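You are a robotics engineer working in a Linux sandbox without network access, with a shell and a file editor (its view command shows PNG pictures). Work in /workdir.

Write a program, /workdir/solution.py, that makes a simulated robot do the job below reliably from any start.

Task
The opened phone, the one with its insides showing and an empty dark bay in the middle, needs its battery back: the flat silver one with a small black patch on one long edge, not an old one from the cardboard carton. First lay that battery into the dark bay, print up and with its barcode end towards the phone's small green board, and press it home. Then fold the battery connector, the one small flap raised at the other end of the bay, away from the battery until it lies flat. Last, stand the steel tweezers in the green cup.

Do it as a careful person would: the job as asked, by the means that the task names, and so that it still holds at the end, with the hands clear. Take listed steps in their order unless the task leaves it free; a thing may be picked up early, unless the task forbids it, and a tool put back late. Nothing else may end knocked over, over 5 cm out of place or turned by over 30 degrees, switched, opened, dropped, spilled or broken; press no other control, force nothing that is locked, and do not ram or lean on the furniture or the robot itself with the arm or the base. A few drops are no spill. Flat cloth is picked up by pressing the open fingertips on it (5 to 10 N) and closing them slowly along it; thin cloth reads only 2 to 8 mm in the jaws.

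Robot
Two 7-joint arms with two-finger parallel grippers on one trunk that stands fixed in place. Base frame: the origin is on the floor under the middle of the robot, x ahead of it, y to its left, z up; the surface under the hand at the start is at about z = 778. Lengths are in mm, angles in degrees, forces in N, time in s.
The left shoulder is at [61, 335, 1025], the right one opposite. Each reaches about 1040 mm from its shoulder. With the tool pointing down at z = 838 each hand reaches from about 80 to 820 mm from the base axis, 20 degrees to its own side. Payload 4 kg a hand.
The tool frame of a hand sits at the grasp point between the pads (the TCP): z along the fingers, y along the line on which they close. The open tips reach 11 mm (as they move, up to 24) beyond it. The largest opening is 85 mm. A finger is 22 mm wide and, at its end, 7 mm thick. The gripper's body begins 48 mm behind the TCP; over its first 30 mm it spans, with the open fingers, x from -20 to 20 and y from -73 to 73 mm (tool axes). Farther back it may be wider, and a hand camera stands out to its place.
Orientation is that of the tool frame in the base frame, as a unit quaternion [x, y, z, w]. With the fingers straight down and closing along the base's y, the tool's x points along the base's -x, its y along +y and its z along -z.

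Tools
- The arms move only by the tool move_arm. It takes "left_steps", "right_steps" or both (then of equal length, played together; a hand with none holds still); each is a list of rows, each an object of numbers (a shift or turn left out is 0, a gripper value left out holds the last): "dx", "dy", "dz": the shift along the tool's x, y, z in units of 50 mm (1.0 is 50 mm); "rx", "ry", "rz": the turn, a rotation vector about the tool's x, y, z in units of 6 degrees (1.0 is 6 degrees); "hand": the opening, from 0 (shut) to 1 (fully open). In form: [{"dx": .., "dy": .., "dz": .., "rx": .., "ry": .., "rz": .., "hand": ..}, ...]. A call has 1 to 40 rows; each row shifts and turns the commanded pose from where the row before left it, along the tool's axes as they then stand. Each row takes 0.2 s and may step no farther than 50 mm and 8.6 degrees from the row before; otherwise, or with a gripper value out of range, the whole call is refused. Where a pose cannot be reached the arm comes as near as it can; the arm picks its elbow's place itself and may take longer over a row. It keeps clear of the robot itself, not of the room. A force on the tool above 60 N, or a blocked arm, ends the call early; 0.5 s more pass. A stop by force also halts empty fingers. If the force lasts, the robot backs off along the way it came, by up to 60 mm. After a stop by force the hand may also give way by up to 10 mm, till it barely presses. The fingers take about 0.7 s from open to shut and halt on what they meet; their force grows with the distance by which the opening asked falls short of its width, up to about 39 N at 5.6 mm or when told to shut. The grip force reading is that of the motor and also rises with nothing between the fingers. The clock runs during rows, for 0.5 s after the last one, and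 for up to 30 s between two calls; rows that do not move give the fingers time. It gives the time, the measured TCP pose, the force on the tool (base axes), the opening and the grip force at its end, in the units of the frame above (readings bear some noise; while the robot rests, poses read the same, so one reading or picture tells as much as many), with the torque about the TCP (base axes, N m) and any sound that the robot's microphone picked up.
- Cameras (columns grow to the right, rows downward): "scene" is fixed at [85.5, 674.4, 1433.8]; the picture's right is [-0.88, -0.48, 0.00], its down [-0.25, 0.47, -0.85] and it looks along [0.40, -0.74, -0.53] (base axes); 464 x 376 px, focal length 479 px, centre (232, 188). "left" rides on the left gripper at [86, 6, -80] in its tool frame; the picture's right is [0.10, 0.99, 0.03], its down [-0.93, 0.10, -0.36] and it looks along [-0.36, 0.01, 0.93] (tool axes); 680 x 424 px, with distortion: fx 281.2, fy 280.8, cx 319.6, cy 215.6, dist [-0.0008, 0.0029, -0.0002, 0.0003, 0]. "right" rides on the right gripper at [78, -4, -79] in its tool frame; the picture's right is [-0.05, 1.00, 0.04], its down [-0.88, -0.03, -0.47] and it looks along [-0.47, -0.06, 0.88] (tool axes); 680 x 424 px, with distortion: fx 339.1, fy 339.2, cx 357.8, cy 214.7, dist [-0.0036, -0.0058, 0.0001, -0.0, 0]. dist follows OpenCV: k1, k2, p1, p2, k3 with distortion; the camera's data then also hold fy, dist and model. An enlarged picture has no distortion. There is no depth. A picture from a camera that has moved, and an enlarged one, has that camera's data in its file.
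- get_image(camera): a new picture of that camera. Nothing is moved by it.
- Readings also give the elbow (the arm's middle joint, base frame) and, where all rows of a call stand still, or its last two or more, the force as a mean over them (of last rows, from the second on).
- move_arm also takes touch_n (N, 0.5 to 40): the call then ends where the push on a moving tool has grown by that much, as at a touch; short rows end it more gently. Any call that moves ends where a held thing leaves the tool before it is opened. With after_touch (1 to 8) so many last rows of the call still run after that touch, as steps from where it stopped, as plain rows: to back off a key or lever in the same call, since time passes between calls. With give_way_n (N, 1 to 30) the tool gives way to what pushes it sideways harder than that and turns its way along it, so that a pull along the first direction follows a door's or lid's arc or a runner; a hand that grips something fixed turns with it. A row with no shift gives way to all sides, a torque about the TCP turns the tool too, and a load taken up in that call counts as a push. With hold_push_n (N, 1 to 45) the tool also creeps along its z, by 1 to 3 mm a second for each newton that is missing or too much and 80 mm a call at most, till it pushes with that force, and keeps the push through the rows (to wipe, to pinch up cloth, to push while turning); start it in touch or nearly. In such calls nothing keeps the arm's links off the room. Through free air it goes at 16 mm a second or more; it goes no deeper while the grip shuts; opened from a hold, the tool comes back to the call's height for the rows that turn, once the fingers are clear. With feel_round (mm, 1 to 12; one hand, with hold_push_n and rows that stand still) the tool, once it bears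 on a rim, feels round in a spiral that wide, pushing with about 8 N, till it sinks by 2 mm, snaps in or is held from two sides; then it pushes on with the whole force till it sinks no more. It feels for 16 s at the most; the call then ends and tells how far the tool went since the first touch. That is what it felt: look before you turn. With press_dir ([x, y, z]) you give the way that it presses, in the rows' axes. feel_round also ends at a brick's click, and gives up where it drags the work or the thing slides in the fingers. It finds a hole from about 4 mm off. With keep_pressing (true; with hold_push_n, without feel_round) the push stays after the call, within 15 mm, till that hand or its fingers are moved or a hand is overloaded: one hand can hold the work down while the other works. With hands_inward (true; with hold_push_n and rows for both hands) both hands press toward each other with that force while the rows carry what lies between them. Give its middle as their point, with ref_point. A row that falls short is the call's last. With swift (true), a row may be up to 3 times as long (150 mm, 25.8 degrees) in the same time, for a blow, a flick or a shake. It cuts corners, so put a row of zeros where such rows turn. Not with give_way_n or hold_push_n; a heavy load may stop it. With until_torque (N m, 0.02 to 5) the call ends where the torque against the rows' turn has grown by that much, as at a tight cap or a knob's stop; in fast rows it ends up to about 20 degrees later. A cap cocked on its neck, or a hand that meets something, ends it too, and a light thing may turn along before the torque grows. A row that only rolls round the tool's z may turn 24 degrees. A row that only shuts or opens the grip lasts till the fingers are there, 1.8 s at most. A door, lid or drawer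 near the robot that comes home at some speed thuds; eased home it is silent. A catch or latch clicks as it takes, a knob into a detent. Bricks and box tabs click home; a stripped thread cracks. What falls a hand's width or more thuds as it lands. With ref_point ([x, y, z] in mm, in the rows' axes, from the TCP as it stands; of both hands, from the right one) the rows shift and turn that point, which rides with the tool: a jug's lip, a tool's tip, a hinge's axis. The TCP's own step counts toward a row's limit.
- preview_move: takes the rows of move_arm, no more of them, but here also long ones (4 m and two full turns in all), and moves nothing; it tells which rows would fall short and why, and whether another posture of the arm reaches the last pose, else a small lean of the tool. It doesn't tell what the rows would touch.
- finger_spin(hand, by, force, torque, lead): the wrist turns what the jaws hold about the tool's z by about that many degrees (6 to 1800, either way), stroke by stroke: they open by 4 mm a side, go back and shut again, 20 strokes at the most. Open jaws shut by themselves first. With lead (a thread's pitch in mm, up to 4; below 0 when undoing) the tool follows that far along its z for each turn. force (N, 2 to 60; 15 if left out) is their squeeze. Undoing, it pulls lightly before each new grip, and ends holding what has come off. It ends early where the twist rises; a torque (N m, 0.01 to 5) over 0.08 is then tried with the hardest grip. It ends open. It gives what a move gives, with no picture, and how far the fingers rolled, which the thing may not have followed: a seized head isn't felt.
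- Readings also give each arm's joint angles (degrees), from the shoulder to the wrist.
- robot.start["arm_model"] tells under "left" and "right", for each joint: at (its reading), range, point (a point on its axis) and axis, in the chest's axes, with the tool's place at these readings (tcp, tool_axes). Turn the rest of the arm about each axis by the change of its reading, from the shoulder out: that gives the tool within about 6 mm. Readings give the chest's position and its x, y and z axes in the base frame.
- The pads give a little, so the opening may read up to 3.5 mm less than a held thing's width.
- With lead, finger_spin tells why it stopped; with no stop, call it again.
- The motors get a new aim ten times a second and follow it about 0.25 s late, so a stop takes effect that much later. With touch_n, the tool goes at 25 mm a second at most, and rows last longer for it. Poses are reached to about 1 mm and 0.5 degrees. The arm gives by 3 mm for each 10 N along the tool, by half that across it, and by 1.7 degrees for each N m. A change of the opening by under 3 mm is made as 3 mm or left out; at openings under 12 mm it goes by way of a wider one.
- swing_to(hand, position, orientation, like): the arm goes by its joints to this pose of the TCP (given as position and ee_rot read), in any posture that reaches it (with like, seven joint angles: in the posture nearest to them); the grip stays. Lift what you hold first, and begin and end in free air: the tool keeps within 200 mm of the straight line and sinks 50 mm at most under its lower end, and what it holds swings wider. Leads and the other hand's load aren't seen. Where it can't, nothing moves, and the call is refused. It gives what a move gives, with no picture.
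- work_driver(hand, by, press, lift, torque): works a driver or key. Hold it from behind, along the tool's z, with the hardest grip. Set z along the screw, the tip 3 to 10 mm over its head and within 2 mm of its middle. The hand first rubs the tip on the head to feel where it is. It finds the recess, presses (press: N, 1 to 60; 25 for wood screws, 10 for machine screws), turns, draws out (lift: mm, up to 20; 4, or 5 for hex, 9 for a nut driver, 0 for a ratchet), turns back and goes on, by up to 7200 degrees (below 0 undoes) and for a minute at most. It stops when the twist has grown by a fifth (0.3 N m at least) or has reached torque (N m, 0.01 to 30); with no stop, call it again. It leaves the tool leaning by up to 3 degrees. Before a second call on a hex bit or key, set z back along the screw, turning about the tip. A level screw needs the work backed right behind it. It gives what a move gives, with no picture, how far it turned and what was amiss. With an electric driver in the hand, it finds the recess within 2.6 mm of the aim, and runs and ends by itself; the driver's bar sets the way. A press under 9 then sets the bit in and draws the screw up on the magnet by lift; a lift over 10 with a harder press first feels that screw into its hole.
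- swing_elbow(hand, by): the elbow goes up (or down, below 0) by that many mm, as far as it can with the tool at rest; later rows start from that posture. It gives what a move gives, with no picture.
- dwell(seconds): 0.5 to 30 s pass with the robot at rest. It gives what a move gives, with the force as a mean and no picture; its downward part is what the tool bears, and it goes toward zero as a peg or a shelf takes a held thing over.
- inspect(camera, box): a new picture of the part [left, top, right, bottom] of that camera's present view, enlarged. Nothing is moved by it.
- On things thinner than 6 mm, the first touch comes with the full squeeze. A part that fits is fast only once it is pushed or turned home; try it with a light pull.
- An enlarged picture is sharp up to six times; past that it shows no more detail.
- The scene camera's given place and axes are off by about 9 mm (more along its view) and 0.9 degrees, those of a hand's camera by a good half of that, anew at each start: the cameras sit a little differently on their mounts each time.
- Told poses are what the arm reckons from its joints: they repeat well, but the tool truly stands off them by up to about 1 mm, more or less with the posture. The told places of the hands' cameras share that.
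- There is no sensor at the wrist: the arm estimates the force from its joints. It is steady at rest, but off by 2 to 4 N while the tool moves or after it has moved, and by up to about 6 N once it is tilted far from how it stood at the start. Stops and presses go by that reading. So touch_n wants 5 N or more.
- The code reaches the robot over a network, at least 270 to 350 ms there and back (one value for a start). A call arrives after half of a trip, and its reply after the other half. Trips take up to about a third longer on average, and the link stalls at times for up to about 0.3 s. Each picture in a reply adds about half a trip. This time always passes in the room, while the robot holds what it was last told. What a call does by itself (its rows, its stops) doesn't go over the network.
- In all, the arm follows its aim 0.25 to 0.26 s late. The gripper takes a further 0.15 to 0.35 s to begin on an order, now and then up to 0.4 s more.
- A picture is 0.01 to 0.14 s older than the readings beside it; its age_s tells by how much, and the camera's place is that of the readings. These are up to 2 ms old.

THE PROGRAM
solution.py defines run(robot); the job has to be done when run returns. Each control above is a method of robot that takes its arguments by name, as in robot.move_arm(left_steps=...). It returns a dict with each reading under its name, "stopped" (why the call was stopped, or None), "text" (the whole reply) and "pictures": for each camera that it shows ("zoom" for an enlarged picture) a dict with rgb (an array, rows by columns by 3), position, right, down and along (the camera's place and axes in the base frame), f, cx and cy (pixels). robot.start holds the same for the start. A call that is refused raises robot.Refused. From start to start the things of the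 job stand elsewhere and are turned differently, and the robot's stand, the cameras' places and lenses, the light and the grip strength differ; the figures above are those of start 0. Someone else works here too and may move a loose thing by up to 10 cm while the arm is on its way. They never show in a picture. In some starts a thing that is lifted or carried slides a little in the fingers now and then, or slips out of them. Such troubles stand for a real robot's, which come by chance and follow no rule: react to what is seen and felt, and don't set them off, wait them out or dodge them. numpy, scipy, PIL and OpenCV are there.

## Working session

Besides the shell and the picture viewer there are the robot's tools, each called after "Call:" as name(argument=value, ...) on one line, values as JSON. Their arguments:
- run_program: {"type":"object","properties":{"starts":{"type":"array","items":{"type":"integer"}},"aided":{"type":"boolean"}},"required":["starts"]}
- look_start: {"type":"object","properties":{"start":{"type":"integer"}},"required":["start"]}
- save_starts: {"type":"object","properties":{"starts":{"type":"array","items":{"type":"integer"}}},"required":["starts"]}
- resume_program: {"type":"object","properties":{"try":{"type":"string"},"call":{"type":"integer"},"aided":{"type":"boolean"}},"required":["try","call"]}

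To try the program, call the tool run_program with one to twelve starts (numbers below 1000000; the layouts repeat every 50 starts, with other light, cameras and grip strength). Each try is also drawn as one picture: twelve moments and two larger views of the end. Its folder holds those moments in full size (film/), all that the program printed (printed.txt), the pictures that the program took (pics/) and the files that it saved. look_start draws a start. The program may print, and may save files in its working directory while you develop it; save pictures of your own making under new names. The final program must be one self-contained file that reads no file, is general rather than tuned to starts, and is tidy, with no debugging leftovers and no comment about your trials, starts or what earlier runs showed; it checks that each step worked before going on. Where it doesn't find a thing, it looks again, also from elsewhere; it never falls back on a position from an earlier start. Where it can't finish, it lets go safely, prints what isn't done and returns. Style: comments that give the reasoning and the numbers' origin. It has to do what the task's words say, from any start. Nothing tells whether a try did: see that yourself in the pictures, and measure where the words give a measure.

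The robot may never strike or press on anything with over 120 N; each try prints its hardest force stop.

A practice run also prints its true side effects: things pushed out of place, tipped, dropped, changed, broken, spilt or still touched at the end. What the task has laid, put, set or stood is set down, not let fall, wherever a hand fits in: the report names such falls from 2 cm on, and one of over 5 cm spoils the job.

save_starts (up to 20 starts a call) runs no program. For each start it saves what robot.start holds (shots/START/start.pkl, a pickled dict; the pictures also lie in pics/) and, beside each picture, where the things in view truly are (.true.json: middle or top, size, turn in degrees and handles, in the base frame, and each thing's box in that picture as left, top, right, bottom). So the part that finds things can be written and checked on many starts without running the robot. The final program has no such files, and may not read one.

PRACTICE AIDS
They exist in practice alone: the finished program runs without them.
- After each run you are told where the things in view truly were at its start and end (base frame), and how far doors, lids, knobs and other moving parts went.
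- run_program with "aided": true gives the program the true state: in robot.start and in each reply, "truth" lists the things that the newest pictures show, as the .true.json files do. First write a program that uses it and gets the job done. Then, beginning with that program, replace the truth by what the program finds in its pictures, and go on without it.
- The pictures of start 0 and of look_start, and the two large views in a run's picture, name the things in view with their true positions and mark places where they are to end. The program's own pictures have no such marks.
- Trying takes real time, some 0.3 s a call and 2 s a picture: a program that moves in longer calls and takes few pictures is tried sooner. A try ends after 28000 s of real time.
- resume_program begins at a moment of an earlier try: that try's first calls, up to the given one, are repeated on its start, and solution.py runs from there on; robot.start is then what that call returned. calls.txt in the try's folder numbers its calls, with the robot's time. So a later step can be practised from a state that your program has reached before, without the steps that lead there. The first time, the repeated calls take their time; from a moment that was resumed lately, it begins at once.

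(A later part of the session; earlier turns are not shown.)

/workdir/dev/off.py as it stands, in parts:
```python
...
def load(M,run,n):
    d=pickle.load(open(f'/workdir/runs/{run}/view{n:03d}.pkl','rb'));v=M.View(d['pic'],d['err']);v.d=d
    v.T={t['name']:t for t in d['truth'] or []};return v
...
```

View /workdir/runs/025_start22/film.png

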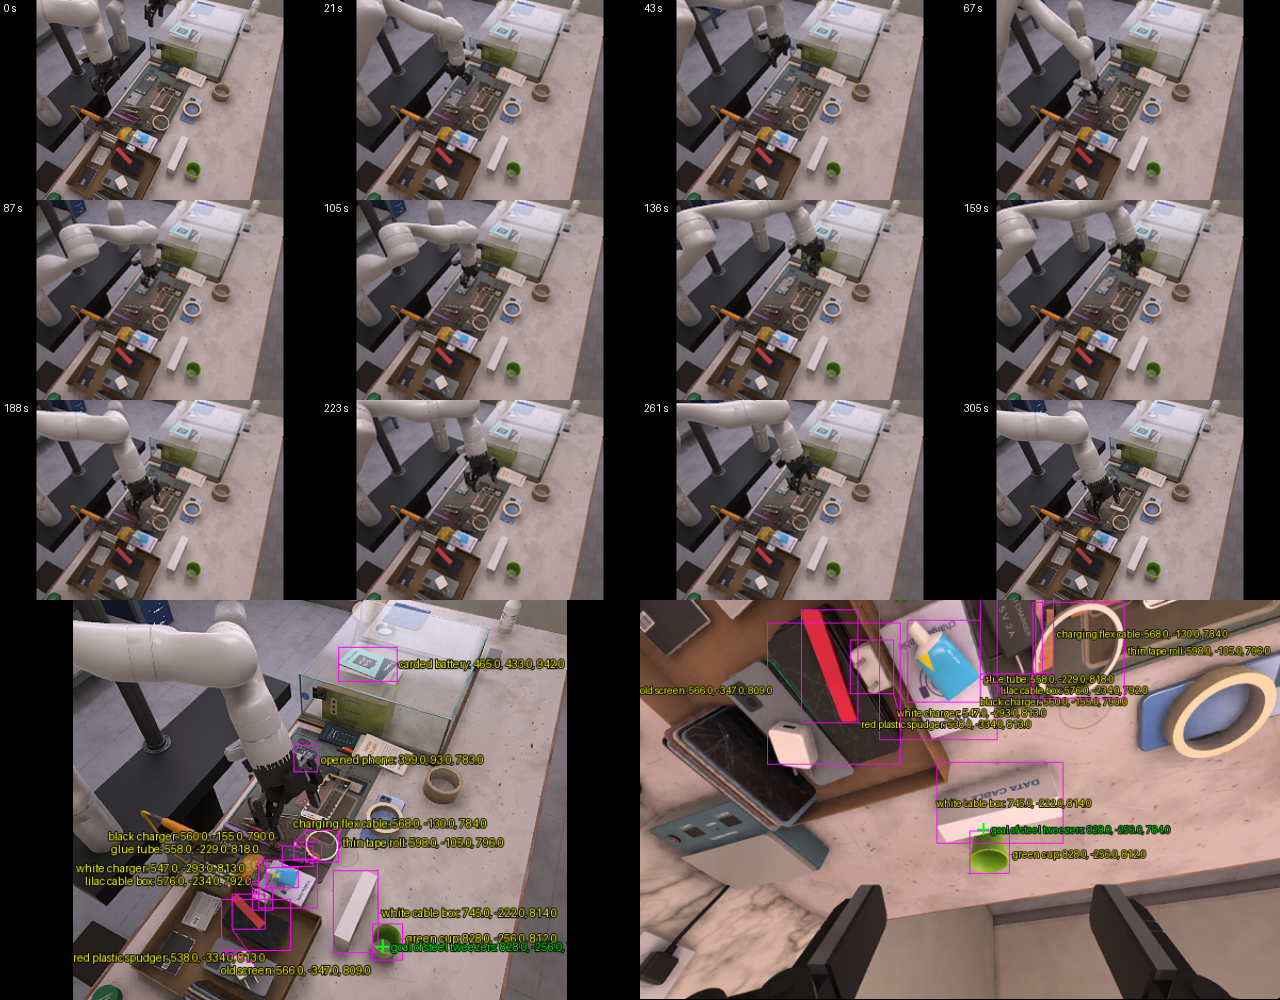

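```bash
cd /workdir; cat dev/p2.py
```

```text
# ----------------------------------------------------------------------------------------------------------- the job

class Job:
    """The steps of the job. Each takes the number of the attempt, checks its own result, and may raise Setback."""

    def __init__(self, robot):
        self.robot = robot
        self.hand = Hand(robot, "right")
        self.phone = None
        self.rim_z = BENCH_Z + MAT_THICK + RIM_HEIGHT  # until it has been felt
        self.battery_home = None                       # where the battery lay: a free place to put it back
        self.taken_at = None                           # while a thing is held, the tool pose that sets it down again
        self.lost_at = None                            # where a thing last left the fingers by mishap
        self.survey_turn = 0

    @property
    def mat_z(self):
        return self.rim_z - RIM_HEIGHT

    @property
    def bench_z(self):
        return self.mat_z - MAT_THICK

    def risen(self, height):
        """The present aim, raised to at least that height over the mat."""
        aim = self.hand.aim
        return aim.moved(UP * max(0.0, self.mat_z + height - aim.place[2]))

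    def go(self, *goals, **options):
        """A move that has to arrive. One that fell short without meeting anything is given a second go."""
        hand = self.hand
        if not hand.move(*goals, **options) and (hand.stopped or not hand.move(goals[-1], **options)):
            raise Setback("a move was cut short: " + (hand.stopped or "out of reach"))

    def surveys(self):
        """Pictures of the bench from one place after another, each with the middle and reach of the area to search.

        From 250 mm up the hand clears all that stands there, and sees from 100 mm behind it to 300 mm ahead.
        The places overlap and the headings differ, since fingers and glare hide something in every picture.
        """
        posts = [(x, y, heading, np.array([x, y, self.mat_z]), 260) for x, y, heading in
                 ((420, 30, 180), (350, 0, 180), (430, 100, 90), (400, -60, 0), (560, -80, 180), (420, 130, 180))]
        if self.lost_at is not None:
            x, y, _ = self.lost_at
            posts[:0] = [(min(x - back, 700), y, heading, self.lost_at, 130) for back, heading in ((40, 180), (0, 120))]
        for x, y, heading, middle, reach in posts:
            self.go(self.risen(170), pointing_down([x, y, self.mat_z + 250], heading + self.survey_turn))
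            self.hand.grip(MAX_GAP)  # open fingers hide the least
            yield self.hand.look(middle + corners(reach, reach)), middle, reach
        self.survey_turn = (self.survey_turn + 15) % 45  # nothing found: the next search is to get other views

    def let_go(self):
        """After a setback: set down whatever is still held where it came from, and lift the hand clear."""
        hand = self.hand
        if self.taken_at is not None:
            if hand.holds:
                above = self.taken_at.moved(UP * max(hand.aim.place[2] - self.taken_at.place[2], 18))
                if hand.move(Frame([*hand.aim.place[:2], above.place[2]], hand.aim.axes), above, pace=20):
                    hand.move(self.taken_at, pace=4, touch_n=6)
            self.taken_at, self.lost_at = None, np.array([*hand.pose.place[:2], self.mat_z])
            hand.grip(min(hand.gap + 8, MAX_GAP))
        hand.move(self.risen(80), pace=15)

    # ---- the phone

    def search_phone(self):
        """Find the phone by its colours alone, as glare upsets its lightness, and make sure of it by its bosses."""
        for view, middle, reach in self.surveys():
            for _, guess in match_sketch(view, PHONE_SKETCH, middle + UP * RIM_HEIGHT, reach + 20, lightness=0.0):
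                close = self.hand.look(guess(corners(68, 58)))
                phone = fit_phone(close, guess, find_bosses(close, guess, doubt=25), least=11)
                if phone is not None:
                    self.phone = phone if green_end_ahead(close, phone) else Frame.level(phone.place, phone.yaw + 180)
                    return
        raise Setback("the opened phone was not found")

    def calibrate(self, attempt):
        """Find the phone, the error of the camera's mount, and the height of the work."""
        hand = self.hand
        hand.mount_error = np.zeros(6)
        self.search_phone()

        # The mount's error turns with the hand while the phone stays, so views from three sides tell them apart.
        # The hand steps aside towards the middle of the bench, so that its fingers leave the bosses in sight.
        sights = []
        inward = -np.sign(self.phone.place[1])
        for aside, height, heading in ((70, 150, 180), (0, 85, 180), (45, 85, 90), (0, 85, 0), (0, 55, 90)):
            x, y, _ = self.phone.place
            self.go(pointing_down([x, y + aside * inward, self.rim_z + height], heading + 10 * attempt))
            view = hand.look(self.phone(corners(75, 72)))
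            bosses, pixels = find_bosses(view, self.phone, doubt=26)
            if len(bosses) >= 11:  # ten would also fit the pattern shifted by one pitch
                sights.append((view, bosses, pixels))
                hand.mount_error, self.phone = fit_mount(sights, self.phone)
        if len(sights) < 4:
            raise Setback("the phone was not seen from enough sides")

        # Pictures cannot tell a camera that sits too high from a phone that lies too low. So feel for the height:
        # opened as wide as the rows of bosses are apart, the fingertips land on both sides of the rim.
        above = pointing_down([*self.phone.place[:2], self.rim_z + tip_reach(66) + 19], self.phone.yaw + 180)
        self.go(above, gap=66)
        self.check_phone()
        if not hand.touch(38):
            raise Setback("the phone's rim was not felt")
        self.check_phone()
        self.rim_z = hand.pose.place[2] - tip_reach(hand.gap)
        error = self.rim_z - self.phone.place[2]
        hand.mount_error[:3] -= error * hand.mount.axes[2]
        self.phone = self.phone.moved(UP * error)

    def check_phone(self):
        """Measure the phone again from where the hand is. A doubt under half the bosses' pitch rules out mix-ups."""
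        view = self.hand.look(self.phone(corners(52, 42)))
        phone = fit_phone(view, self.phone, find_bosses(view, self.phone, doubt=6.5), least=5)
        if phone is None or length(phone.place - self.phone.place) > 5:
            raise Setback("the phone is no longer where it was")
        self.phone = phone
        return view

    def over_phone(self):
        """A clear view of the bay with the hand empty; the phone is sought again if it has been moved."""
        for searched in (False, True):
            self.go(self.risen(65), self.phone * pointing_down([0, 36, 60], 270))
            self.hand.grip(MAX_GAP)
            try:
                return self.check_phone()
            except Setback:
                if searched:
                    raise
            self.search_phone()
            self.phone.place[2] = self.rim_z

    # ---- the battery

    def locate_battery(self):
        for view, middle, reach in self.surveys():
            for _, guess in match_sketch(view, BATTERY_SKETCH, middle + UP * RIM_HEIGHT, reach, lightness=1.0):
                battery = fit_battery(self.hand.look(guess(corners(52, 44))), guess)
                if battery is not None:
                    return battery
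        raise Setback("the new battery was not found")

    def see_battery(self, guess):
        battery = fit_battery(self.hand.look(guess(corners(46, 39))), guess)
        if battery is None:
            raise Setback("the battery is no longer where it was")
        return battery

    def seat_misses(self, battery):
        """How far each corner of the battery is from its place in the bay, in the phone's axes."""
        return self.phone.local(battery(corners(*BATTERY_HALF))) - corners(*BATTERY_HALF) - SEAT

    def feel_battery(self):
        if abs(self.hand.gap - BATTERY_GAP) > 2.0 or not self.hand.holds:
            raise Setback("the battery is not in the fingers")

    def pick_battery(self, battery, along):
        """Take the battery by its long edges, along mm from its middle. Gives its pose in the tool's frame."""
        hand = self.hand
        opening = BATTERY_GAP + 6.1
        for height in (45, 9):
            self.go(battery * pointing_down([along, 0, tip_reach(opening) + height], 180), gap=opening)
            battery = self.see_battery(battery)
        above = battery * pointing_down([along, 0, tip_reach(opening) + 2], 180)
        self.go(above, pace=5)
        hand.settle(above, within=0.7)

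        # The pads hold only if they reach well below the middle of the thin edge. So go down till the tips touch,
        # and come up just enough for them to slide, and not to stand out under the battery.
        hand.touch(14)
        depth = tip_reach(hand.gap) - battery.local(hand.pose.place)[2]
        if depth < 2.5:
            raise Setback("the fingers do not get down beside the battery")
        self.go(hand.aim * Frame([0, 0, -0.6 - max(0.0, depth - BATTERY_THICK - 0.5)]), pace=3)
        self.taken_at = self.battery_home * battery.inverse() * hand.aim
        hand.grip(BATTERY_GAP - 3.0)  # about 20 N, the gentlest grip that the jaws have
        self.feel_battery()
        held = hand.pose.inverse() * battery
        held.place[1] = 0.0  # the jaws have centred it

        # Carried 18 mm over the mat, it clears the phone and has hardly any way to fall.
        self.go(hand.aim.moved(UP * max(self.mat_z + BATTERY_THICK + 18 - battery.place[2], 10.0)), pace=6)
        return held

    def place_battery(self, held):
        """Line the battery up just over the rim and let it in: the fingers do not fit into the bay beside it."""
        hand = self.hand

        def over_bay(ahead, clear):
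            """The tool pose with the battery ahead of its seat, and both it and the fingertips clear of the rim."""
            tool = self.phone * Frame([SEAT[0] + ahead, 0, BATTERY_THICK + clear]) * held.inverse()
            lowest = tool(corners(9, 38) + UP * tip_reach(BATTERY_GAP))[:, 2].min() - self.phone.place[2]
            return tool.moved(UP * max(0.0, clear - lowest))

        turning = over_bay(18, 12)  # over the phone no tool stands in the way of its corners
        if abs(wrap(turning.yaw - hand.aim.yaw)) > 20:
            self.go(Frame(turning.place, hand.aim.axes), turning, pace=15)
        self.go(over_bay(46, 12), pace=15)  # from here the camera sees half of the bosses past the battery
        self.check_phone()
        self.feel_battery()
        held = hand.pose.inverse() * self.see_battery(hand.pose * held)

        # The raised connector may lean over the bay, so come down short of it and slide in under it.
        self.go(over_bay(4, 9), over_bay(4, 2), pace=8)
        self.go(over_bay(0, 1.5), pace=2)

        # With both parts in one picture the camera's remaining error cancels. Aim for half of the bay's play.
        for correction in range(8):
            if correction:
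                hand.settle(over_bay(0, 1.5), within=0.22, tries=10)
            self.feel_battery()
            view = hand.look(self.phone(corners(48, 41)))
            phone = fit_phone(view, self.phone, track_bosses(view, self.phone), least=4)
            battery = fit_battery(view, hand.pose * held)
            if phone is None or battery is None:
                raise Setback("the phone or the battery has shifted")
            self.phone, held = phone, hand.pose.inverse() * battery
            if abs(self.seat_misses(battery)[:, :2]).max() < 0.25 + 0.04 * correction:
                break
        hand.grip(BATTERY_GAP + 6.1)
        self.taken_at = None

    def push_battery(self, misses):
        """Slide a battery that has caught on the rim into the bay, with the side of the shut fingers."""
        # Push the side that overhangs most, preferring one that lies high, since that is where it rests on the rim.
        places = corners(*BATTERY_HALF)
        sides = np.sign(places[:, :2])
        overhang = misses[:, :2] * sides
        raised = sides * (misses[:, 2] @ sides) / 4
        corner, axis = np.unravel_index((overhang + 2 * raised).argmax(), overhang.shape)
        outward = np.eye(3)[axis] * sides[corner, axis]

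        # A battery that lies askew is pushed near the corner, except at the end where the connector stands.
        askew = np.ptp(misses[:, axis]) > 1.5
        spot = places[corner] * 0.7 if askew and outward[0] >= 0 else np.zeros(3)
        spot[axis] = places[corner, axis]

        # A finger is 7 mm thick; ending 5.8 mm from the seated edge makes up for the arm's give.
        home = SEAT + spot + outward * 5.8 + UP * (tip_reach(0) - 0.2)
        begin, end = (self.phone * pointing_down(home + outward * out, 180 if axis else 270)
                      for out in (overhang.max() + 5, 0))
        self.go(begin.moved(UP * 35), begin.moved(UP * 8), gap=0.0, pace=10)
        self.go(begin, pace=2, touch_n=6)
        self.hand.settle(begin, within=0.5)
        self.hand.move(self.hand.aim.moved(end.place - begin.place), pace=1.0, touch_n=6)
        self.go(self.risen(65))

    def lay_battery(self, attempt):
        """Bring the battery into the bay from wherever it lies; if it is nearly there, sliding it is enough."""
        battery = self.locate_battery()
        self.battery_home = self.battery_home or battery
        if length(battery.place - self.phone(SEAT)) > 25 or abs(wrap(battery.yaw - self.phone.yaw)) > 8:
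            if attempt and length(battery.place - self.phone.place) > 85:  # far enough off not to hide the bosses
                self.over_phone()
            self.place_battery(self.pick_battery(battery, along=(0, 0, 14, -14)[attempt % 4]))
        for _ in range(6):
            view = self.over_phone()
            _, guess = match_sketch(view, BATTERY_SKETCH, self.phone(SEAT), 75, lightness=1.0)[0]
            battery = fit_battery(view, guess)
            if battery is None:
                break
            misses = self.seat_misses(battery)
            if abs(misses).max() > 30:
                break
            if abs(misses).max() < 1.2:  # half the bay's depth: a corner that rests on the rim is twice that high
                self.lost_at = None
                return
            self.push_battery(misses)
        raise Setback("the battery does not lie in the bay")

    def press(self, forces, sound):
        """Press with each force in turn until the sound is heard. Gives the shut fingertips' height over the rim."""
        for force in forces:
            self.hand.touch(8 + force, force)  # far enough for the arm's give of 0.3 to 0.5 mm a newton
            if sound in self.hand.heard:
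                break
        return self.hand.pose.place[2] - tip_reach(0) - self.phone.place[2]

    def press_battery(self, attempt):
        """Press the middle of the battery no harder than it takes to snap home; push fits take 5 to 45 N."""
        if attempt:
            self.over_phone()
        above = self.phone * pointing_down(SEAT + UP * (tip_reach(0) + 5), 270)
        self.hand.grip(0.0)
        self.go(above.moved(UP * 15), above, pace=15)
        if abs(self.press((6, 6), "snap") - SEAT[2]) > 2:
            raise Setback("the battery was not felt in the bay")
        self.press((16, 24, 32, 40, 48), "snap")
        self.go(above.moved(UP * 10))
        battery = fit_battery(self.over_phone(), self.phone * Frame(SEAT))
        if battery is None or abs(self.seat_misses(battery)).max() > 1.2 or "snap" not in self.hand.heard:
            raise Setback("the battery has not snapped home")

    # ---- the connector

    def fold_connector(self, attempt):
        """Sweep the shut fingers from over the battery across the connector, then press its head into the socket."""
        hand = self.hand
        if attempt:
            self.over_phone()

        # The tips pass 2 mm over the battery, from well short of the hinge to over the head's place.
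        begin, end = (self.phone * pointing_down([x, FLAP_Y, tip_reach(0) + SEAT[2] + 2], 270) for x in (-27, -50))
        self.go(begin.moved(UP * 12), gap=0.0, pace=8)
        self.go(begin, pace=4)
        hand.settle(begin, within=0.6)
        self.go(hand.aim.moved(end.place - begin.place), pace=2)
        hand.settle(end, within=0.6)
        height = self.press((6, 10, 14, 18 + 8 * attempt), "click")  # gently, since the main board bears it
        self.go(end.moved(UP * 15))
        if not flap_is_flat(self.over_phone(), self.phone) or height > 1.5 or "click" not in hand.heard:
            raise Setback("the connector has not clicked flat")

    # ---- the tweezers

    def look_out(self, place, towards):
        """Lean the hand 20 degrees towards a bearing, so that the far bench shows between the open fingers."""
        self.go(self.risen(170), Frame(place, turn(UP * towards) @ turn([0, -20, 0]) @ pointing_down(UP, 180).axes))

    def locate_cup(self):
        for y, towards in ((-70, 0), (-70, 25), (-70, -25), (50, 15), (-200, -15)):  # a finger may be in the way
            self.look_out([600, y, self.mat_z + 270], towards)
            self.hand.grip(MAX_GAP)
            cup = find_cup(self.hand.look(), self.bench_z)
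            if cup is not None:
                return cup
        raise Setback("the green cup was not found")

    def cup_from_afar(self):
        """The cup in the fixed camera: about 10 mm off, but good for telling how far it has been moved."""
        picture = self.robot.get_image(camera="scene")["pictures"]["scene"]
        return find_cup(View(picture, np.zeros(6)), self.bench_z)

    def see_tweezers(self, guess, flat):
        """The tweezers near a guess, or None. A flat outline is less telling than the V, so more of it must show."""
        view = self.hand.look(guess(corners(85, 20) + [TWEEZERS_LONG / 2, 0, 5]))
        score, tweezers = match_tweezers(view, guess, flat, (15, 8), np.arange(-5, 5.1, 0.25), (1.5, 0.2))[0]
        return tweezers if score > (0.7 if flat else 0.62) else None

    def locate_tweezers(self):
        for view, middle, reach in self.surveys():
            for flat in (False, True):
                for _, guess in match_tweezers(view, Frame(middle), flat, (reach, reach), range(360), (4, 0.5)):
                    tweezers = self.see_tweezers(guess, flat)
                    if tweezers is not None:
                        return tweezers, flat
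        raise Setback("the tweezers were not found")

    def feel_tweezers(self):
        if not self.hand.holds or self.hand.gap > 12:  # they are 3 mm thick when pinched, and 10 mm wide
            raise Setback("the tweezers are not in the fingers")

    def pick_tweezers(self, tweezers, flat, along):
        """Take the tweezers along mm from the joined end (below 0: from the tips).

        Gives their far end in the tool's frame; it points away from the camera.
        """
        hand = self.hand
        self.go(tweezers * pointing_down([70, 0, 170], 180), tweezers * pointing_down([70, 0, 110], 180), gap=40.0)
        for ahead, height in ((70, 105), (35, 55)):
            self.go(tweezers * pointing_down([ahead, 0, height], 180), pace=5, touch_n=10)
            tweezers = self.see_tweezers(tweezers, flat)
            if tweezers is None:
                raise Setback("the tweezers are no longer where they were")

        # Other tools lie close by: open just 3 mm a side wider than the tweezers, and keep 1 mm to the phone's side.
        opening = 17.0 if flat or along < 0 else 12.0
        if along < 0:
            tweezers, along = tweezers * Frame.level([TWEEZERS_LONG, 0, 0], 180), -along
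            self.go(self.risen(110), tweezers * pointing_down([along, 0, 110], 180))
        aside = np.sign(tweezers.local(self.phone.place)[1])
        above = tweezers * pointing_down([along, aside, tip_reach(opening) + 19], 180)
        self.go(above, gap=opening, pace=4, touch_n=10)
        hand.settle(above, within=0.8)
        hand.touch(32, pace=2.5)
        hand.touch(14)  # brushing a neighbour may have ended the first touch short of the mat
        self.go(hand.aim.moved(UP * 1.0))
        self.taken_at = hand.aim
        hand.grip(0.0)
        self.feel_tweezers()
        tips = hand.pose.local(tweezers([TWEEZERS_LONG, 0, 0])) * [1, 0, 0] + UP * (tip_reach(0) - 1)
        self.go(self.risen(110), pace=15)
        return tips

    def holding_over(self, cup, tips, offset):
        """The tool pose with the tips at an offset from the cup's foot, whose x points away from the shoulder.

        The fingers lean forward until the tweezers hang nearly upright. 72 degrees keeps the wrist well over the
        bench; near the end of the arm's reach they have to lean further.
        """
        site = Frame.level(cup, bearing(cup - SHOULDER))
        lean = np.interp(length((cup - SHOULDER)[:2]), (990, 1040), (72, 88))
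        axes = site.axes @ turn([0, -lean, 0]) @ FINGERS_DOWN
        return Frame(site(offset) - axes @ tips, axes)

    def carry_to_cup(self, cup, tips):
        """Bring the tips over the cup's mouth, following the cup if it is moved meanwhile. Gives its place."""
        hand = self.hand
        site = Frame.level(cup, bearing(cup - SHOULDER))
        middle = np.array([hand.aim.place[0] + 110, hand.aim.place[1] + 60, self.mat_z + 120])
        self.go(Frame(middle, hand.aim.axes), pointing_down(middle, site.yaw + 40), pace=20)  # turn over the mat

        # Shut fingers hide what is straight ahead, so the hand looks at the cup sideways.
        for swing in (40, -40):
            self.go(site * Frame([-140, 0, 170], turn(UP * swing) @ turn([0, -62, 0]) @ FINGERS_DOWN), pace=20)
            self.feel_tweezers()
            cup = find_cup(hand.look(), self.bench_z)
            if cup is not None:
                break
        else:
            raise Setback("the cup is no longer in sight")

        # The tips enter 13 mm short of the middle, which leaves room for tweezers that have sagged in the fingers.
        before = self.cup_from_afar()
        for _ in range(4):
            self.go(self.holding_over(cup, tips, [-13, 0, CUP_HEIGHT + 25]), pace=20)
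            now = self.cup_from_afar()
            if before is None or now is None or length(now - before) < 6:
                break
            cup, before = cup + now - before, now
        return cup

    def put_in_cup(self, cup, tips):
        """Lower the tweezers until they stand on the cup's bottom, let go, and draw the fingers back."""
        hand = self.hand
        for _ in range(3):  # so light a touch may be a mere swing of the force reading, so go on after a high one
            self.feel_tweezers()
            if hand.pose(tips)[2] > cup[2] + 15:
                hand.move(self.holding_over(cup, tips, [-11, 0, -12]), pace=5, touch_n=5)
        if hand.pose(tips)[2] > cup[2] + 30:
            self.go(self.holding_over(cup, tips, [-13, 0, CUP_HEIGHT + 40]))
            raise Setback("the tweezers do not go down into the cup")
        hand.grip(45.0)
        self.taken_at = None
        self.go(hand.aim * Frame([15, 0, -70]), pace=15)

    def tweezers_stand(self, cup):
        """Whether the cup is upright with the tweezers in it, seen with no finger in the way."""
        self.look_out(self.hand.aim.place, bearing(cup - self.hand.aim.place))
        view = self.hand.look(cup_outline(cup - UP * 20, 1.6))
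        cup = find_cup(view, self.bench_z)
        return cup is not None and not cup_is_empty(view, cup)

    def stand_tweezers(self, attempt):
        cup = self.locate_cup()
        if attempt and self.tweezers_stand(cup):
            return
        # 36 mm from the end is as near their balance point as leaves the fingers over the cup's rim.
        # The other grips are for when something is in the way there.
        tips = self.pick_tweezers(*self.locate_tweezers(), along=(36, 36, 36, -38, 24)[attempt % 5])
        self.put_in_cup(self.carry_to_cup(cup, tips), tips)
        if not self.tweezers_stand(self.locate_cup()):
            raise Setback("the tweezers are not in the cup")


def park_left_arm(robot):
    """Move the idle arm up and out to its own side, which leaves the whole mat to the right one."""
    hand = Hand(robot, "left")
    hand.move(Frame([*hand.aim.place[:2], max(hand.aim.place[2], 1080)], hand.aim.axes),
              pointing_down([380, 450, 1150], 210))


def run(robot):
    park_left_arm(robot)
    job = Job(robot)
    # The steps that carry something get the most attempts, since each slip costs one.
    steps = [("find the phone", job.calibrate, 4),
             ("lay the battery into the bay", job.lay_battery, 24),
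             ("press the battery home", job.press_battery, 3),
             ("fold the connector flat", job.fold_connector, 3),
             ("stand the tweezers in the cup", job.stand_tweezers, 8)]
    for index, (_, step, attempts) in enumerate(steps):
        for attempt in range(attempts):
            try:
                step(attempt)
                break
            except (Setback, robot.Refused) as setback:
                reason = str(setback)
                job.let_go()
        else:
            job.hand.move(job.risen(200))
            print(f"Not done: {'; '.join(name for name, _, _ in steps[index:])} ({reason}).")
            return
```

```bash
cd /workdir; cat dev/p1.py | sed -n 1,190p; cat dev/off.py; cat final.sh mk.sh; cat dev/debug.py
```

```text
"""Put the battery back into the opened phone, fold its connector flat, and stand the tweezers in the green cup.

The right arm does all the work, guided by its hand camera. The bay leaves the battery about half a millimetre of
play, far less than the error of the camera's given place, so the camera is first calibrated on the phone's brass
screw bosses, and the battery is then lined up with the bay in pictures that show both.

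Lengths are in mm, angles in degrees, forces in N. The sizes and colours below describe the parts themselves, as
measured in close pictures and by touch; where the parts lie is always found afresh.
"""
import itertools

import cv2
import numpy as np
from scipy import ndimage
from scipy.optimize import least_squares
from scipy.spatial.transform import Rotation

UP = np.array([0.0, 0.0, 1.0])

# From the robot's description.
MAX_GAP = 85.0
SHOULDER = np.array([61.0, -335.0, 1025.0])
BENCH_Z = 778.0                                          # give or take 10; only a first guess
MOUNT_DOUBT = np.array([3.0, 3.0, 12.0, 0.5, 0.5, 0.5])  # a hand camera's error: shift (most along its view), turn
FINGERS_DOWN = np.diag([1.0, -1.0, -1.0])

# The phone's frame has its origin amid the tops of the twelve bosses beside the bay, and x towards the green board.
# Boxes are (x from, x to, y from, y to).
BOSSES = np.array([[x, y, 0.0] for y in (-32.9, 32.9) for x in np.arange(-35.0, 36.0, 14.0)])
SEAT = np.array([-1.0, 0.0, 1.8])       # middle of the top of a battery that is home
FLAP_Y = 22.0                           # the connector is hinged at x = -41.3
FLAP_HEAD = (-48.8, -45.6, 18.6, 25.6)  # where its plain metal head lies once it is flat
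RIM_HEIGHT = 5.6                        # of the phone's rim and bosses over the mat
MAT_THICK = 3.0

# The battery's frame has its origin in the middle of the printed face, x towards the barcode, y towards the patch.
BATTERY_HALF = np.array([39.2, 30.7])
BATTERY_LINE = np.array([37.6, 29.45])  # half the size of the thin light line round the print
BATTERY_THICK = 4.3
BATTERY_GAP = 61.9                      # what the jaws read across its width
BARCODE = (15.7, 35.4, -7.6, 4.7)
PATCH = (-10.8, 10.8, 17.5, 30.3)

# The tweezers' frame has its origin on the mat under the joined end, and x towards the tips.
# Seen from above they are two lines, given as (places along x, half the distance between the lines there).
TWEEZERS_LONG = 131.0
TWEEZERS_ON_EDGE = ((0, 131), (0.7, 5.9))                 # the narrow V of the two legs
TWEEZERS_FLAT = ((0, 45, 80, 131), (4.0, 5.0, 5.0, 1.2))  # the outline of the upper leg
CUP_HEIGHT = 70.0
CUP_RADII = (20.8, 30.0)                                  # at the foot and at the mouth

# Rough top views, as coloured boxes painted one over another.
MAT_COLOUR = (105, 106, 100)
PHONE_SKETCH = [((-106, 63, -41, 41), MAT_COLOUR),
                ((-101, 59, -36, 36), (98, 96, 99)),     # body and bay
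                ((41, 57, -33, 33), (90, 125, 85)),      # green board
                ((-98, -42, -32, 32), (80, 110, 145)),   # main board
                ((-74, -52, -14, 28), (185, 170, 150)),  # its shields
                ((-73, -64, 0, 20), (220, 150, 110))]    # copper foil
BATTERY_SKETCH = [((-44, 44, -36, 36), MAT_COLOUR), ((-39, 39, -31, 31), (175, 172, 165)),
                  (BARCODE, (200, 198, 192)), (PATCH, (55, 55, 55))]
BRASS = np.float32([0.5, 0.5, -0.7])  # weights of red, green and blue that bring out yellow against grey


class Setback(Exception):
    """An attempt at a step has failed; the step may be begun again from a fresh look."""


# ---------------------------------------------------------------------------------------------------------- geometry

def turn(vector):
    return Rotation.from_rotvec(vector, degrees=True).as_matrix()


def turn_vector(matrix):
    return Rotation.from_matrix(matrix).as_rotvec(degrees=True)


def wrap(angle, middle=0.0):
    """The same angle within half a turn of middle."""
    return (angle - middle + 180.0) % 360.0 - 180.0 + middle


def bearing(vector):
    return np.degrees(np.arctan2(vector[1], vector[0]))


def length(vector):
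    return np.linalg.norm(vector, axis=-1)


def corners(half_x, half_y):
    return np.array([[x, y, 0.0] for x in (-half_x, half_x) for y in (-half_y, half_y)])


def plane_grid(box, step):
    """Points that cover a box at z = 0, in rows along x. The step is one number, or one for x and one for y."""
    dx, dy = np.broadcast_to(step, 2)
    x, y = np.meshgrid(np.arange(box[0], box[1] + dx / 2, dx), np.arange(box[2], box[3] + dy / 2, dy))
    return np.stack([x, y, np.zeros_like(x)], axis=-1)


class Frame:
    """A place and three axes (the columns of a matrix). Calling it takes its own points to the outer frame."""

    def __init__(self, place, axes=np.eye(3)):
        self.place = np.array(place, float)
        self.axes = axes

    @classmethod
    def level(cls, place, yaw):
        return cls(place, turn(UP * yaw))

    def __call__(self, points):
        return np.asarray(points, float) @ self.axes.T + self.place

    def __mul__(self, other):
        return Frame(self(other.place), self.axes @ other.axes)

    def inverse(self):
        return Frame(-self.place @ self.axes, self.axes.T)

    def local(self, points):
        return (np.asarray(points, float) - self.place) @ self.axes

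    def moved(self, shift):
        return Frame(self.place + shift, self.axes)

    def nudged(self, step):
        """This frame after a step of six numbers: a shift and a rotation vector, both in its own axes."""
        return self * Frame(step[:3], turn(step[3:]))

    def step_to(self, other):
        step = self.inverse() * other
        return np.concatenate([step.place, turn_vector(step.axes)])

    @property
    def yaw(self):
        return bearing(self.axes[:, 0])


# ---------------------------------------------------------------------------------------------------------- pictures

class View:
    """A picture with its camera, whose told pose is corrected by mount_error (a step as in Frame.nudged).

    Lens distortion is left out: it is slight, and all fine measuring is done in enlarged pictures, which have none.
    """

    def __init__(self, picture, mount_error):
        self.rgb = np.ascontiguousarray(picture["rgb"], np.float32)
        axes = np.array([picture["right"], picture["down"], picture["along"]]).T
        self.told = Frame(picture["position"], Rotation.from_matrix(axes).as_matrix())
        self.camera = self.told.nudged(mount_error)
        self.focal = np.array([picture["f"], picture.get("fy", picture["f"])])
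        self.centre = np.array([picture["cx"], picture["cy"]])

    def pixels(self, points, camera=None):
        seen = (camera or self.camera).local(points)
        return self.centre + self.focal * seen[..., :2] / np.maximum(seen[..., 2:], 1.0)

    def on_plane(self, pixels, plane):
        """Where the rays through these pixels meet z = 0 of the frame plane, in that frame."""
        camera = plane.inverse() * self.camera
        flat = (np.asarray(pixels, float) - self.centre) / self.focal
        rays = flat @ camera.axes[:, :2].T + camera.axes[:, 2]
        return camera.place - rays * camera.place[2] / rays[..., 2:]

    def shows(self, points):
        pixels = self.pixels(points)
        return np.all((pixels > 1) & (pixels < np.array(self.rgb.shape[1::-1]) - 2), axis=-1)

    def colours(self, points):
        """The colours at a grid of points; a grid on a plane gives a true-to-scale top view of it."""
        pixels = self.pixels(points).astype(np.float32)
        return cv2.remap(self.rgb, pixels[..., 0], pixels[..., 1], cv2.INTER_CUBIC,
                         borderMode=cv2.BORDER_REPLICATE).clip(0, 255)


def shades(rgb, lightness):
    """Weighted lightness and two colour contrasts. In logarithms, exposure and colour cast only add a constant."""
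    r, g, b = np.moveaxis(np.log(rgb + 20.0), -1, 0)  # the 20 keeps the grain of dark parts down
    return np.float32(np.stack([lightness * (r + g + b) / 3, 1.5 * (r - b), 2.5 * (g - (r + b) / 2)], axis=-1))


def peak_offset(before, at, after):
    """Where the parabola through three neighbouring values peaks, in cells from the middle one."""
    return 0.5 * (before - after) / np.minimum(before - 2 * at + after, -1e-9)


import sys,pickle,json,glob,time
sys.path.insert(0,'/workdir/dev')
import numpy as np,cv2
np.set_printoptions(precision=2,suppress=True,linewidth=180)
def load(M,run,n):
    d=pickle.load(open(f'/workdir/runs/{run}/view{n:03d}.pkl','rb'));v=M.View(d['pic'],d['err']);v.d=d
    v.T={t['name']:t for t in d['truth'] or []};return v
def shot(M,s,c):
    d=pickle.load(open(f'/workdir/shots/{s}/start.pkl','rb'));v=M.View(d['pictures'][c],np.zeros(6))
    v.T={t['name']:t for t in json.load(open(f'/workdir/shots/{s}/pics/000_{c}.true.json'))['things']};return v
def bgr(im): return np.ascontiguousarray(im.clip(0,255).astype(np.uint8)[...,::-1])
cd /workdir; cat dev/p1.py dev/p3.py dev/p2.py > solution.py; python3 -m py_compile solution.py
cd /workdir; cat dev/p1.py dev/p3.py dev/p2.py dev/debug.py $1 > solution.py; python3 -m py_compile solution.py


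# ---------------------------------------------------------------- development only
import pickle as _pk, time as _time, functools as _ft
np.set_printoptions(precision=2, suppress=True, linewidth=200)
_LOG = open('log.txt', 'w')
def P(*a):
    print(' '.join(' '.join(str(x) if not isinstance(x, (float, np.floating)) else '%.2f' % x for x in a).split()).replace('[ ', '[').replace(' ]', ']'), file=_LOG, flush=True)
Frame.tilt = property(lambda s: np.degrees(np.arccos(min(1.0, abs(s.axes[2, 2])))))
Frame.__repr__ = lambda s: '<%.2f %.2f %.2f y%.2f t%.2f>' % (*s.place, s.yaw, s.tilt)
TRUTH = {}
class Spy:
    def __init__(s, r):
        s._r = r; s.n = 0; s.start = r.start; s.Refused = r.Refused
        for t in r.start.get('truth', []): TRUTH[t['name']] = t
    def __getattr__(s, name):
        f = getattr(s._r, name)
        def call(**k):
            r = f(**k); s.n += 1; s.last = r
            for t in r.get('truth', []):
                o = TRUTH.get(t['name']); TRUTH[t['name']] = t
                if o and t['name'] in ('opened phone', 'phone battery', 'steel tweezers', 'green cup') and length(np.subtract(o['centre'], t['centre'])) > 3: P('  TRUTH', t['name'], o['centre'], '->', t['centre'], t['yaw'], t.get('tilt'))
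            if name in ('move_arm', 'swing_to', 'swing_elbow'):
                h = 'left' if 'left_steps' in k or k.get('hand') == 'left' else 'right'
                extra = [l[:130] for l in r['text'].split('\n') if not l.startswith(('left_', 'right_', 'time', 'chest', 'right joints', 'left joints'))]
                extra = [l.replace('the force on the tool changed by as much as was asked; the commanded pose now lies on the row', 'TOUCH') for l in extra]
                P('  #%d' % s.n, h[0], 't%.0f' % r['time'], r[h + '_position'], 'F', r[h + '_contact_force'], 'g', r[h + '_finger_gap'], r[h + '_finger_force'], 'j', np.round(r[h + '_joint angles']).astype(int), *extra)
            return r
        return call
_look = Hand.look
def _saved_look(self, *a, **k):
    v = _look(self, *a, **k); v.n = self.robot.n
    pic = list(self.robot.last['pictures'].values())[0]
    _pk.dump(dict(pic=pic, err=self.mount_error.copy(), pose=(self.pose.place, self.pose.axes), gap=self.gap, truth=self.robot.last.get('truth')), open('view%03d.pkl' % v.n, 'wb'))
    return v
Hand.look = _saved_look
View.__repr__ = lambda s: 'view%d' % getattr(s, 'n', -1)
def _traced(f):
    @_ft.wraps(f)
    def g(*a, **k):
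        t = _time.process_time(); r = f(*a, **k)
        P(f.__name__, *[x for x in a if isinstance(x, (View, Frame))], '->', r, '(%.1fs)' % (_time.process_time() - t))
        return r
    return g
for _n in ('match_sketch', 'fit_phone', 'fit_battery', 'fit_mount', 'match_tweezers', 'find_cup', 'cup_is_empty', 'flap_is_flat'):
    if _n in globals(): globals()[_n] = _traced(globals()[_n])
def _init(self, *a):
    Exception.__init__(self, *a); P('SETBACK', *a); print('setback:', *a)
Setback.__init__ = _init
def _step(f):
    @_ft.wraps(f)
    def g(self, *a, **k):
        P('==', f.__name__, *a, k or ''); r = f(self, *a, **k)
        if r is not None: P('  =', f.__name__, r)
        return r
    return g
for _n in ('calibrate', 'lay_battery', 'pick_battery', 'place_battery', 'push_battery', 'press', 'press_battery', 'fold_connector', 'stand_tweezers', 'pick_tweezers', 'carry_to_cup', 'put_in_cup', 'let_go', 'seat_misses'):
    if hasattr(Job, _n): setattr(Job, _n, _step(getattr(Job, _n)))
_run = run
def run(robot):
    _run(Spy(robot))
```

```bash
cd /workdir; ls shots | sort -n | tr '\n' ' '; echo; python3 - <<'E'
import json,glob,os
import numpy as np
for s in sorted(map(int,os.listdir('shots'))):
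    if s>=50: continue
    T={}
    for c in ('scene','left','right'):
        for t in json.load(open(f'shots/{s}/pics/000_{c}.true.json'))['things']: T[t['name']]=t
    c=T.get('green cup')
    if not c: print(s,'no cup'); continue
    p=np.array(c['centre'])
    near=sorted((np.linalg.norm((np.array(t['centre'])-p)[:2]),n,t['centre'],t['size'],t['yaw']) for n,t in T.items() if n!='green cup' and 'centre' in t)[:2]
    print(s,p.round(),[(round(d),n,np.round(np.array(c)-p).tolist(),np.round(z).tolist(),round(y)) for d,n,c,z,y in near if d<190])
E
```

```text
0 1 2 3 4 5 6 7 8 9 10 11 12 13 14 15 16 17 18 19 50 51 52 53 54 55 56 57 58 59 1010 1011 1012 1013 1014 70015 70016 70017 70018 70019 Traceback (most recent call last):
  File "<stdin>", line 11, in <module>
  File "<stdin>", line 11, in <genexpr>
KeyError: 'size'
```

```bash
cd /workdir; sed -n 78,104p runs/025_start22/calls.txt | cut -c1-160; cat runs/025_start22/pics/084_right.json; python3 - <<'E'
import cv2,numpy as np
ims=[cv2.imread(f'/workdir/runs/025_start22/pics/{n}_right.png') for n in ('084','088','091','095','098')]
ims.append(cv2.resize(cv2.imread('/workdir/runs/025_start22/pics/000_scene.png'),(680,424)))
cv2.imwrite('/workdir/v/a.png',np.vstack([np.hstack(ims[i:i+2]) for i in (0,2,4)]))
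E
```

```text
78 141.9 s move_arm
79 142.2 s get_image
80 143.6 s move_arm
81 145.6 s move_arm
82 146.8 s move_arm
83 147.2 s get_image
84 149.6 s move_arm
85 150.8 s move_arm
86 151.2 s get_image
87 154.6 s move_arm
88 155.9 s move_arm
89 156.2 s get_image
90 159.2 s move_arm
91 160.4 s move_arm
92 160.7 s get_image
93 163.5 s move_arm
94 164.8 s move_arm
95 165.1 s get_image
96 166.6 s move_arm
97 168.6 s move_arm
98 169.8 s move_arm
99 170.2 s get_image
100 172.6 s move_arm
101 173.8 s move_arm
102 174.1 s get_image
103 177.6 s move_arm
104 178.8 s move_arm
{"position": [503.4, -66.8, 1096.1], "right": [0.043, 0.9988, -0.0274], "down": [0.7287, -0.0127, 0.6846], "along": [0.6834, -0.0494, -0.7284], "f": 284.5, "cx": 351.5, "cy": 224.6, "fy": 285.1, "dist": [0.0268, -0.0173, -0.002, -0.0001, 0], "model": "radial", "age_s": 0.029}
```

View /workdir/v/a.png

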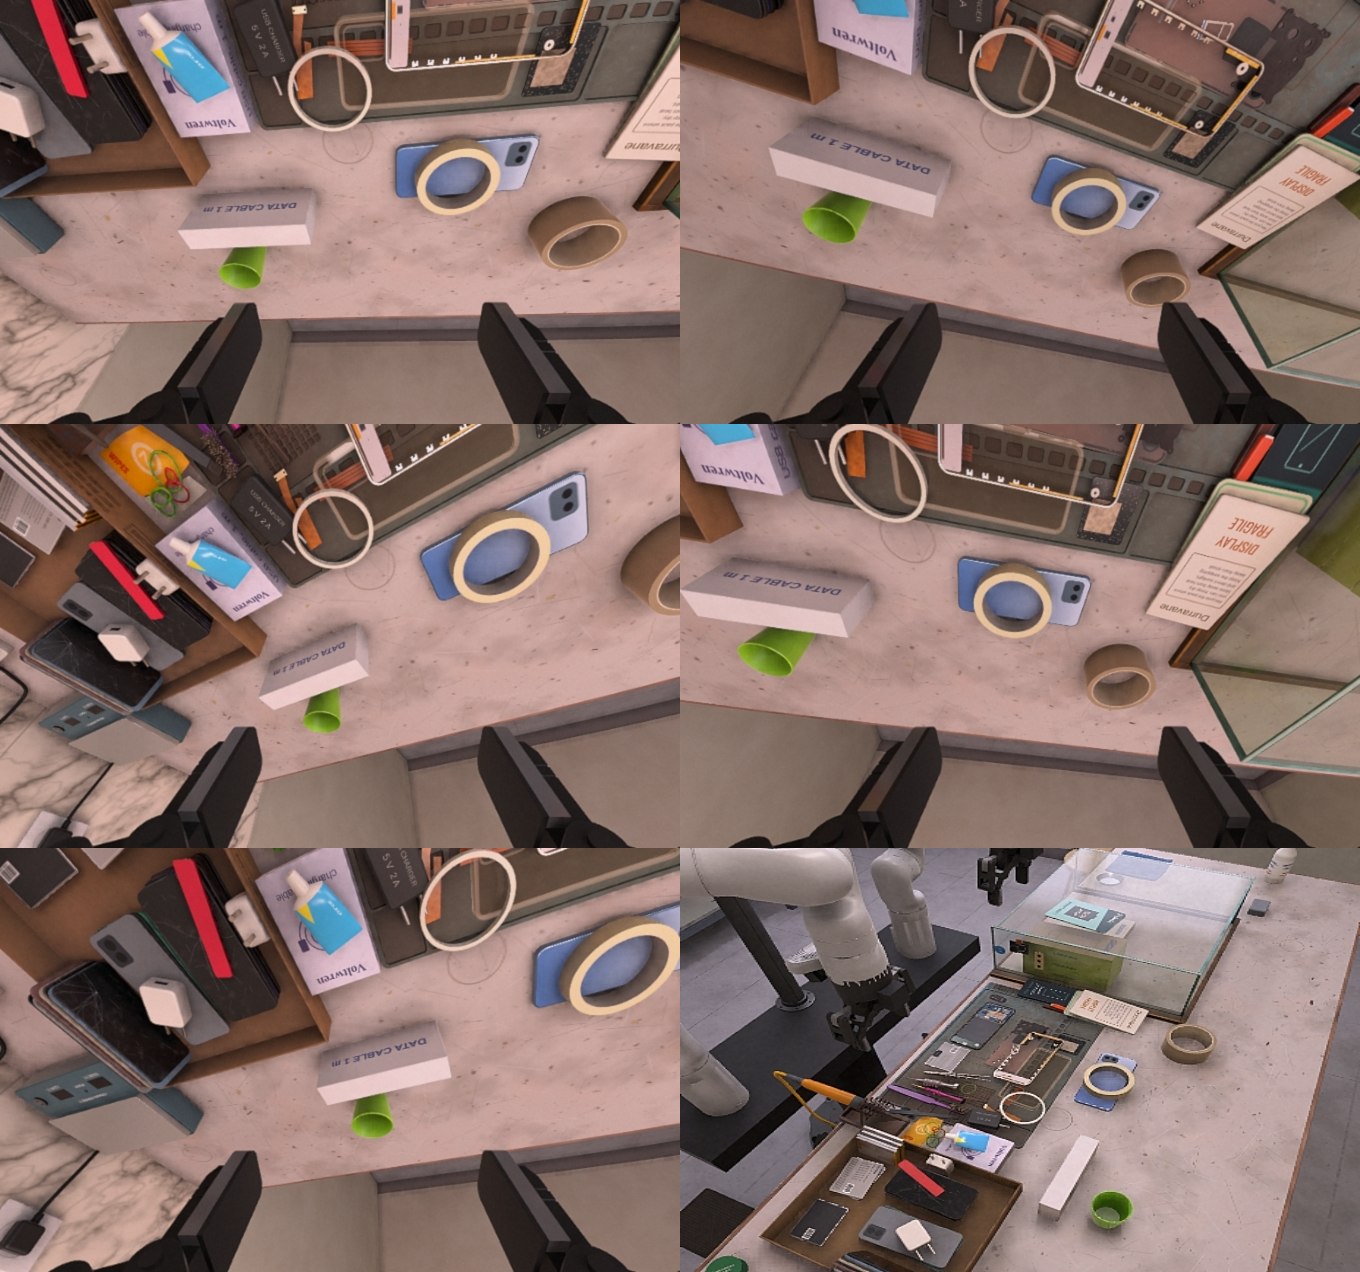

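```bash
cd /workdir; python3 - <<'E'
import json,glob,os
import numpy as np
first=True
for s in sorted(map(int,os.listdir('shots'))):
    if s>=50: continue
    T={}
    for c in ('scene','left','right'):
        for t in json.load(open(f'shots/{s}/pics/000_{c}.true.json'))['things']: T[t['name']]=t
    c=T.get('green cup')
    if not c: print(s,'no cup'); continue
    if first:
        first=False
        for n,t in T.items(): print({k:v for k,v in t.items() if k not in('box','handles')})
    p=np.array(c['centre'])
    near=sorted((np.linalg.norm((np.array(t['centre'])-p)[:2]),n,t['centre'],t['yaw']) for n,t in T.items() if n!='green cup' and 'centre' in t)[:3]
    print(s,p.round(),[(round(d),n,np.round(np.array(c)-p).astype(int).tolist()) for d,n,c,y in near if d<220], T.get('white cable box',{}).get('centre'))
E
```

```text
{'name': 'opened phone', 'centre': [419.0, 134.0, 784.0], 'size': [161.0, 72.0, 6.0], 'yaw': -87.0, 'tilt': 0, 'foot_top_z': [781.0, 787.0]}
{'name': 'battery connector', 'centre': [440.0, 156.0, 792.0], 'moves': 'turns', 'axis': [1.0, 0.06, 0.0], 'pivot': [440.0, 156.0, 786.0], 'now': 96.0, 'shut_open': [0.0, 100.0]}
{'name': 'steel tweezers', 'centre': [470.0, -31.0, 786.0], 'size': [131.0, 7.0, 10.0], 'yaw': 18.0, 'tilt': 2, 'foot_top_z': [779.0, 792.0]}
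{'name': 'green cup', 'centre': [833.0, -25.0, 813.0], 'size': [60.0, 58.0, 70.0], 'yaw': -143.0, 'tilt': 0, 'foot_top_z': [778.0, 849.0]}
{'name': 'soldering iron', 'centre': [380.0, -213.0, 852.0], 'size': [233.0, 24.0, 24.0], 'yaw': -168.0, 'tilt': 25, 'foot_top_z': [795.0, 909.0]}
{'name': 'taped camera module', 'centre': [383.0, 334.0, 898.0], 'size': [44.0, 46.0, 7.0], 'yaw': 5.0, 'tilt': 90, 'foot_top_z': [875.0, 921.0]}
{'name': 'cleaning toothbrush', 'centre': [460.0, -119.0, 790.0], 'size': [172.0, 16.0, 13.0], 'yaw': 4.0, 'tilt': 0, 'foot_top_z': [784.0, 797.0]}
{'name': 'flat black brush', 'centre': [484.0, -154.0, 792.0], 'size': [127.0, 12.0, 4.0], 'yaw': 26.0, 'tilt': 16, 'foot_top_z': [781.0, 802.0]}
{'name': 'grey precision screwdriver', 'centre': [439.0, -77.0, 790.0], 'size': [100.0, 16.0, 16.0], 'yaw': -165.0, 'tilt': 1, 'foot_top_z': [781.0, 798.0]}
{'name': 'pink precision screwdriver', 'centre': [466.0, -93.0, 788.0], 'size': [110.0, 10.0, 10.0], 'yaw': -175.0, 'tilt': 0, 'foot_top_z': [783.0, 794.0]}
{'name': 'grey screwdriver swivel cap', 'centre': [491.0, -63.0, 790.0], 'moves': 'turns', 'axis': [-0.97, -0.25, -0.01], 'pivot': [494.0, -62.0, 790.0], 'now': 0.0, 'shut_open': [0.0, 360.0]}
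{'name': 'scrap circuit board', 'centre': [442.0, -166.0, 782.0], 'size': [25.0, 21.0, 1.0], 'yaw': -85.0, 'tilt': 15, 'foot_top_z': [778.0, 786.0]}
{'name': 'blue sticker', 'centre': [335.0, 333.0, 868.0], 'size': [28.0, 28.0, 0.0], 'yaw': 5.0, 'tilt': 90, 'foot_top_z': [854.0, 882.0]}
{'name': 'pink screwdriver swivel cap', 'centre': [523.0, -88.0, 789.0], 'moves': 'turns', 'axis': [-1.0, -0.09, -0.01], 'pivot': [525.0, -88.0, 789.0], 'now': 0.1, 'shut_open': [0.0, 360.0]}
{'name': 'old battery', 'centre': [474.0, -247.0, 807.0], 'size': [78.0, 50.0, 6.0], 'yaw': 5.0, 'tilt': 104, 'foot_top_z': [782.0, 832.0]}
{'name': 'metal spudger', 'centre': [487.0, -83.0, 782.0], 'size': [153.0, 6.0, 2.0], 'yaw': -166.0, 'tilt': 0, 'foot_top_z': [781.0, 783.0]}Traceback (most recent call last):
  File "<stdin>", line 15, in <module>
  File "<stdin>", line 15, in <genexpr>
KeyError: 'yaw'
```

```bash
cd /workdir; python3 - <<'E'
import json,glob,os
import numpy as np
A={}
for s in sorted(map(int,os.listdir('shots'))):
    T={}
    for c in ('scene','left','right'):
        for t in json.load(open(f'shots/{s}/pics/000_{c}.true.json'))['things']: T[t['name']]=t
    for n,t in T.items():
        if 'foot_top_z' in t: A.setdefault(n,[]).append(t['centre'][:2]+[t['foot_top_z'][1]-t['foot_top_z'][0],t['foot_top_z'][1]]+t['size'])
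    if s>=50: continue
    c=T.get('green cup')
    if not c: print(s,'no cup'); continue
    p=np.array(c['centre'])
    near=sorted((np.linalg.norm((np.array(t['centre'])-p)[:2]),n,t['centre']) for n,t in T.items() if n!='green cup' and 'centre' in t)[:3]
    print(s,p.round(),[(round(d),n,np.round(np.array(c)-p).astype(int).tolist()) for d,n,c in near if d<220], T.get('white cable box',{}).get('centre'))
for n,a in A.items():
    a=np.array(a)
    if a[:,3].max()>825: print(n,len(a),a.min(0).astype(int),a.max(0).astype(int))
E
```

```text
0 [833. -25. 813.] [] None
1 [935. -36. 811.] [] None
2 [ 893. -180.  822.] [] None
3 [ 918. -107.  817.] [] None
4 [862. -46. 808.] [] None
5 [981. -18. 806.] [] None
6 [ 786. -193.  823.] [] None
7 [ 908. -140.  824.] [] None
8 [954. -63. 821.] [] None
9 [ 902. -317.  809.] [] None
10 [838. -27. 822.] [] None
11 [ 825. -272.  820.] [] None
12 [870. -62. 811.] [] None
13 [804. -94. 817.] [] None
14 [ 841. -230.  821.] [] None
15 [803. -59. 817.] [] None
16 [ 913. -165.  815.] [] None
17 [922. 137. 812.] [] None
18 [ 873. -177.  823.] [] None
19 [842.  30. 812.] [] None
green cup 40 [ 786 -317   70  841   60   58   70] [981 137  71 859  60  58  70]
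soldering iron 37 [ 261 -317  113  901  233   24   24] [ 422 -191  114  919  233   24   24]
taped camera module 40 [311 224  46 914  44  46   7] [477 356  46 931  44  46   7]
blue sticker 39 [263 230  28 874  28  28   0] [429 357  28 892  28  28   0]
old battery 9 [ 393 -326   49  824   78   50    5] [ 488 -245   50  840   78   50    6]
lens sticker strip 36 [359 221  60 884  22  60   0] [525 361  60 902  22  60   0]
soldering iron stand 12 [ 376 -313   81  852   71  118   80] [ 441 -194   82  870   71  118   80]
carded battery 32 [397 351   4 938 100 150   4] [572 490   4 955 100 150   4]
green display box 32 [413 280  38 825  93 195  39] [583 430  42 920 100 210  42]
glue tube 2 [ 526 -255   41  844   63   35   22] [ 528 -243   43  850   69   39   23]
```

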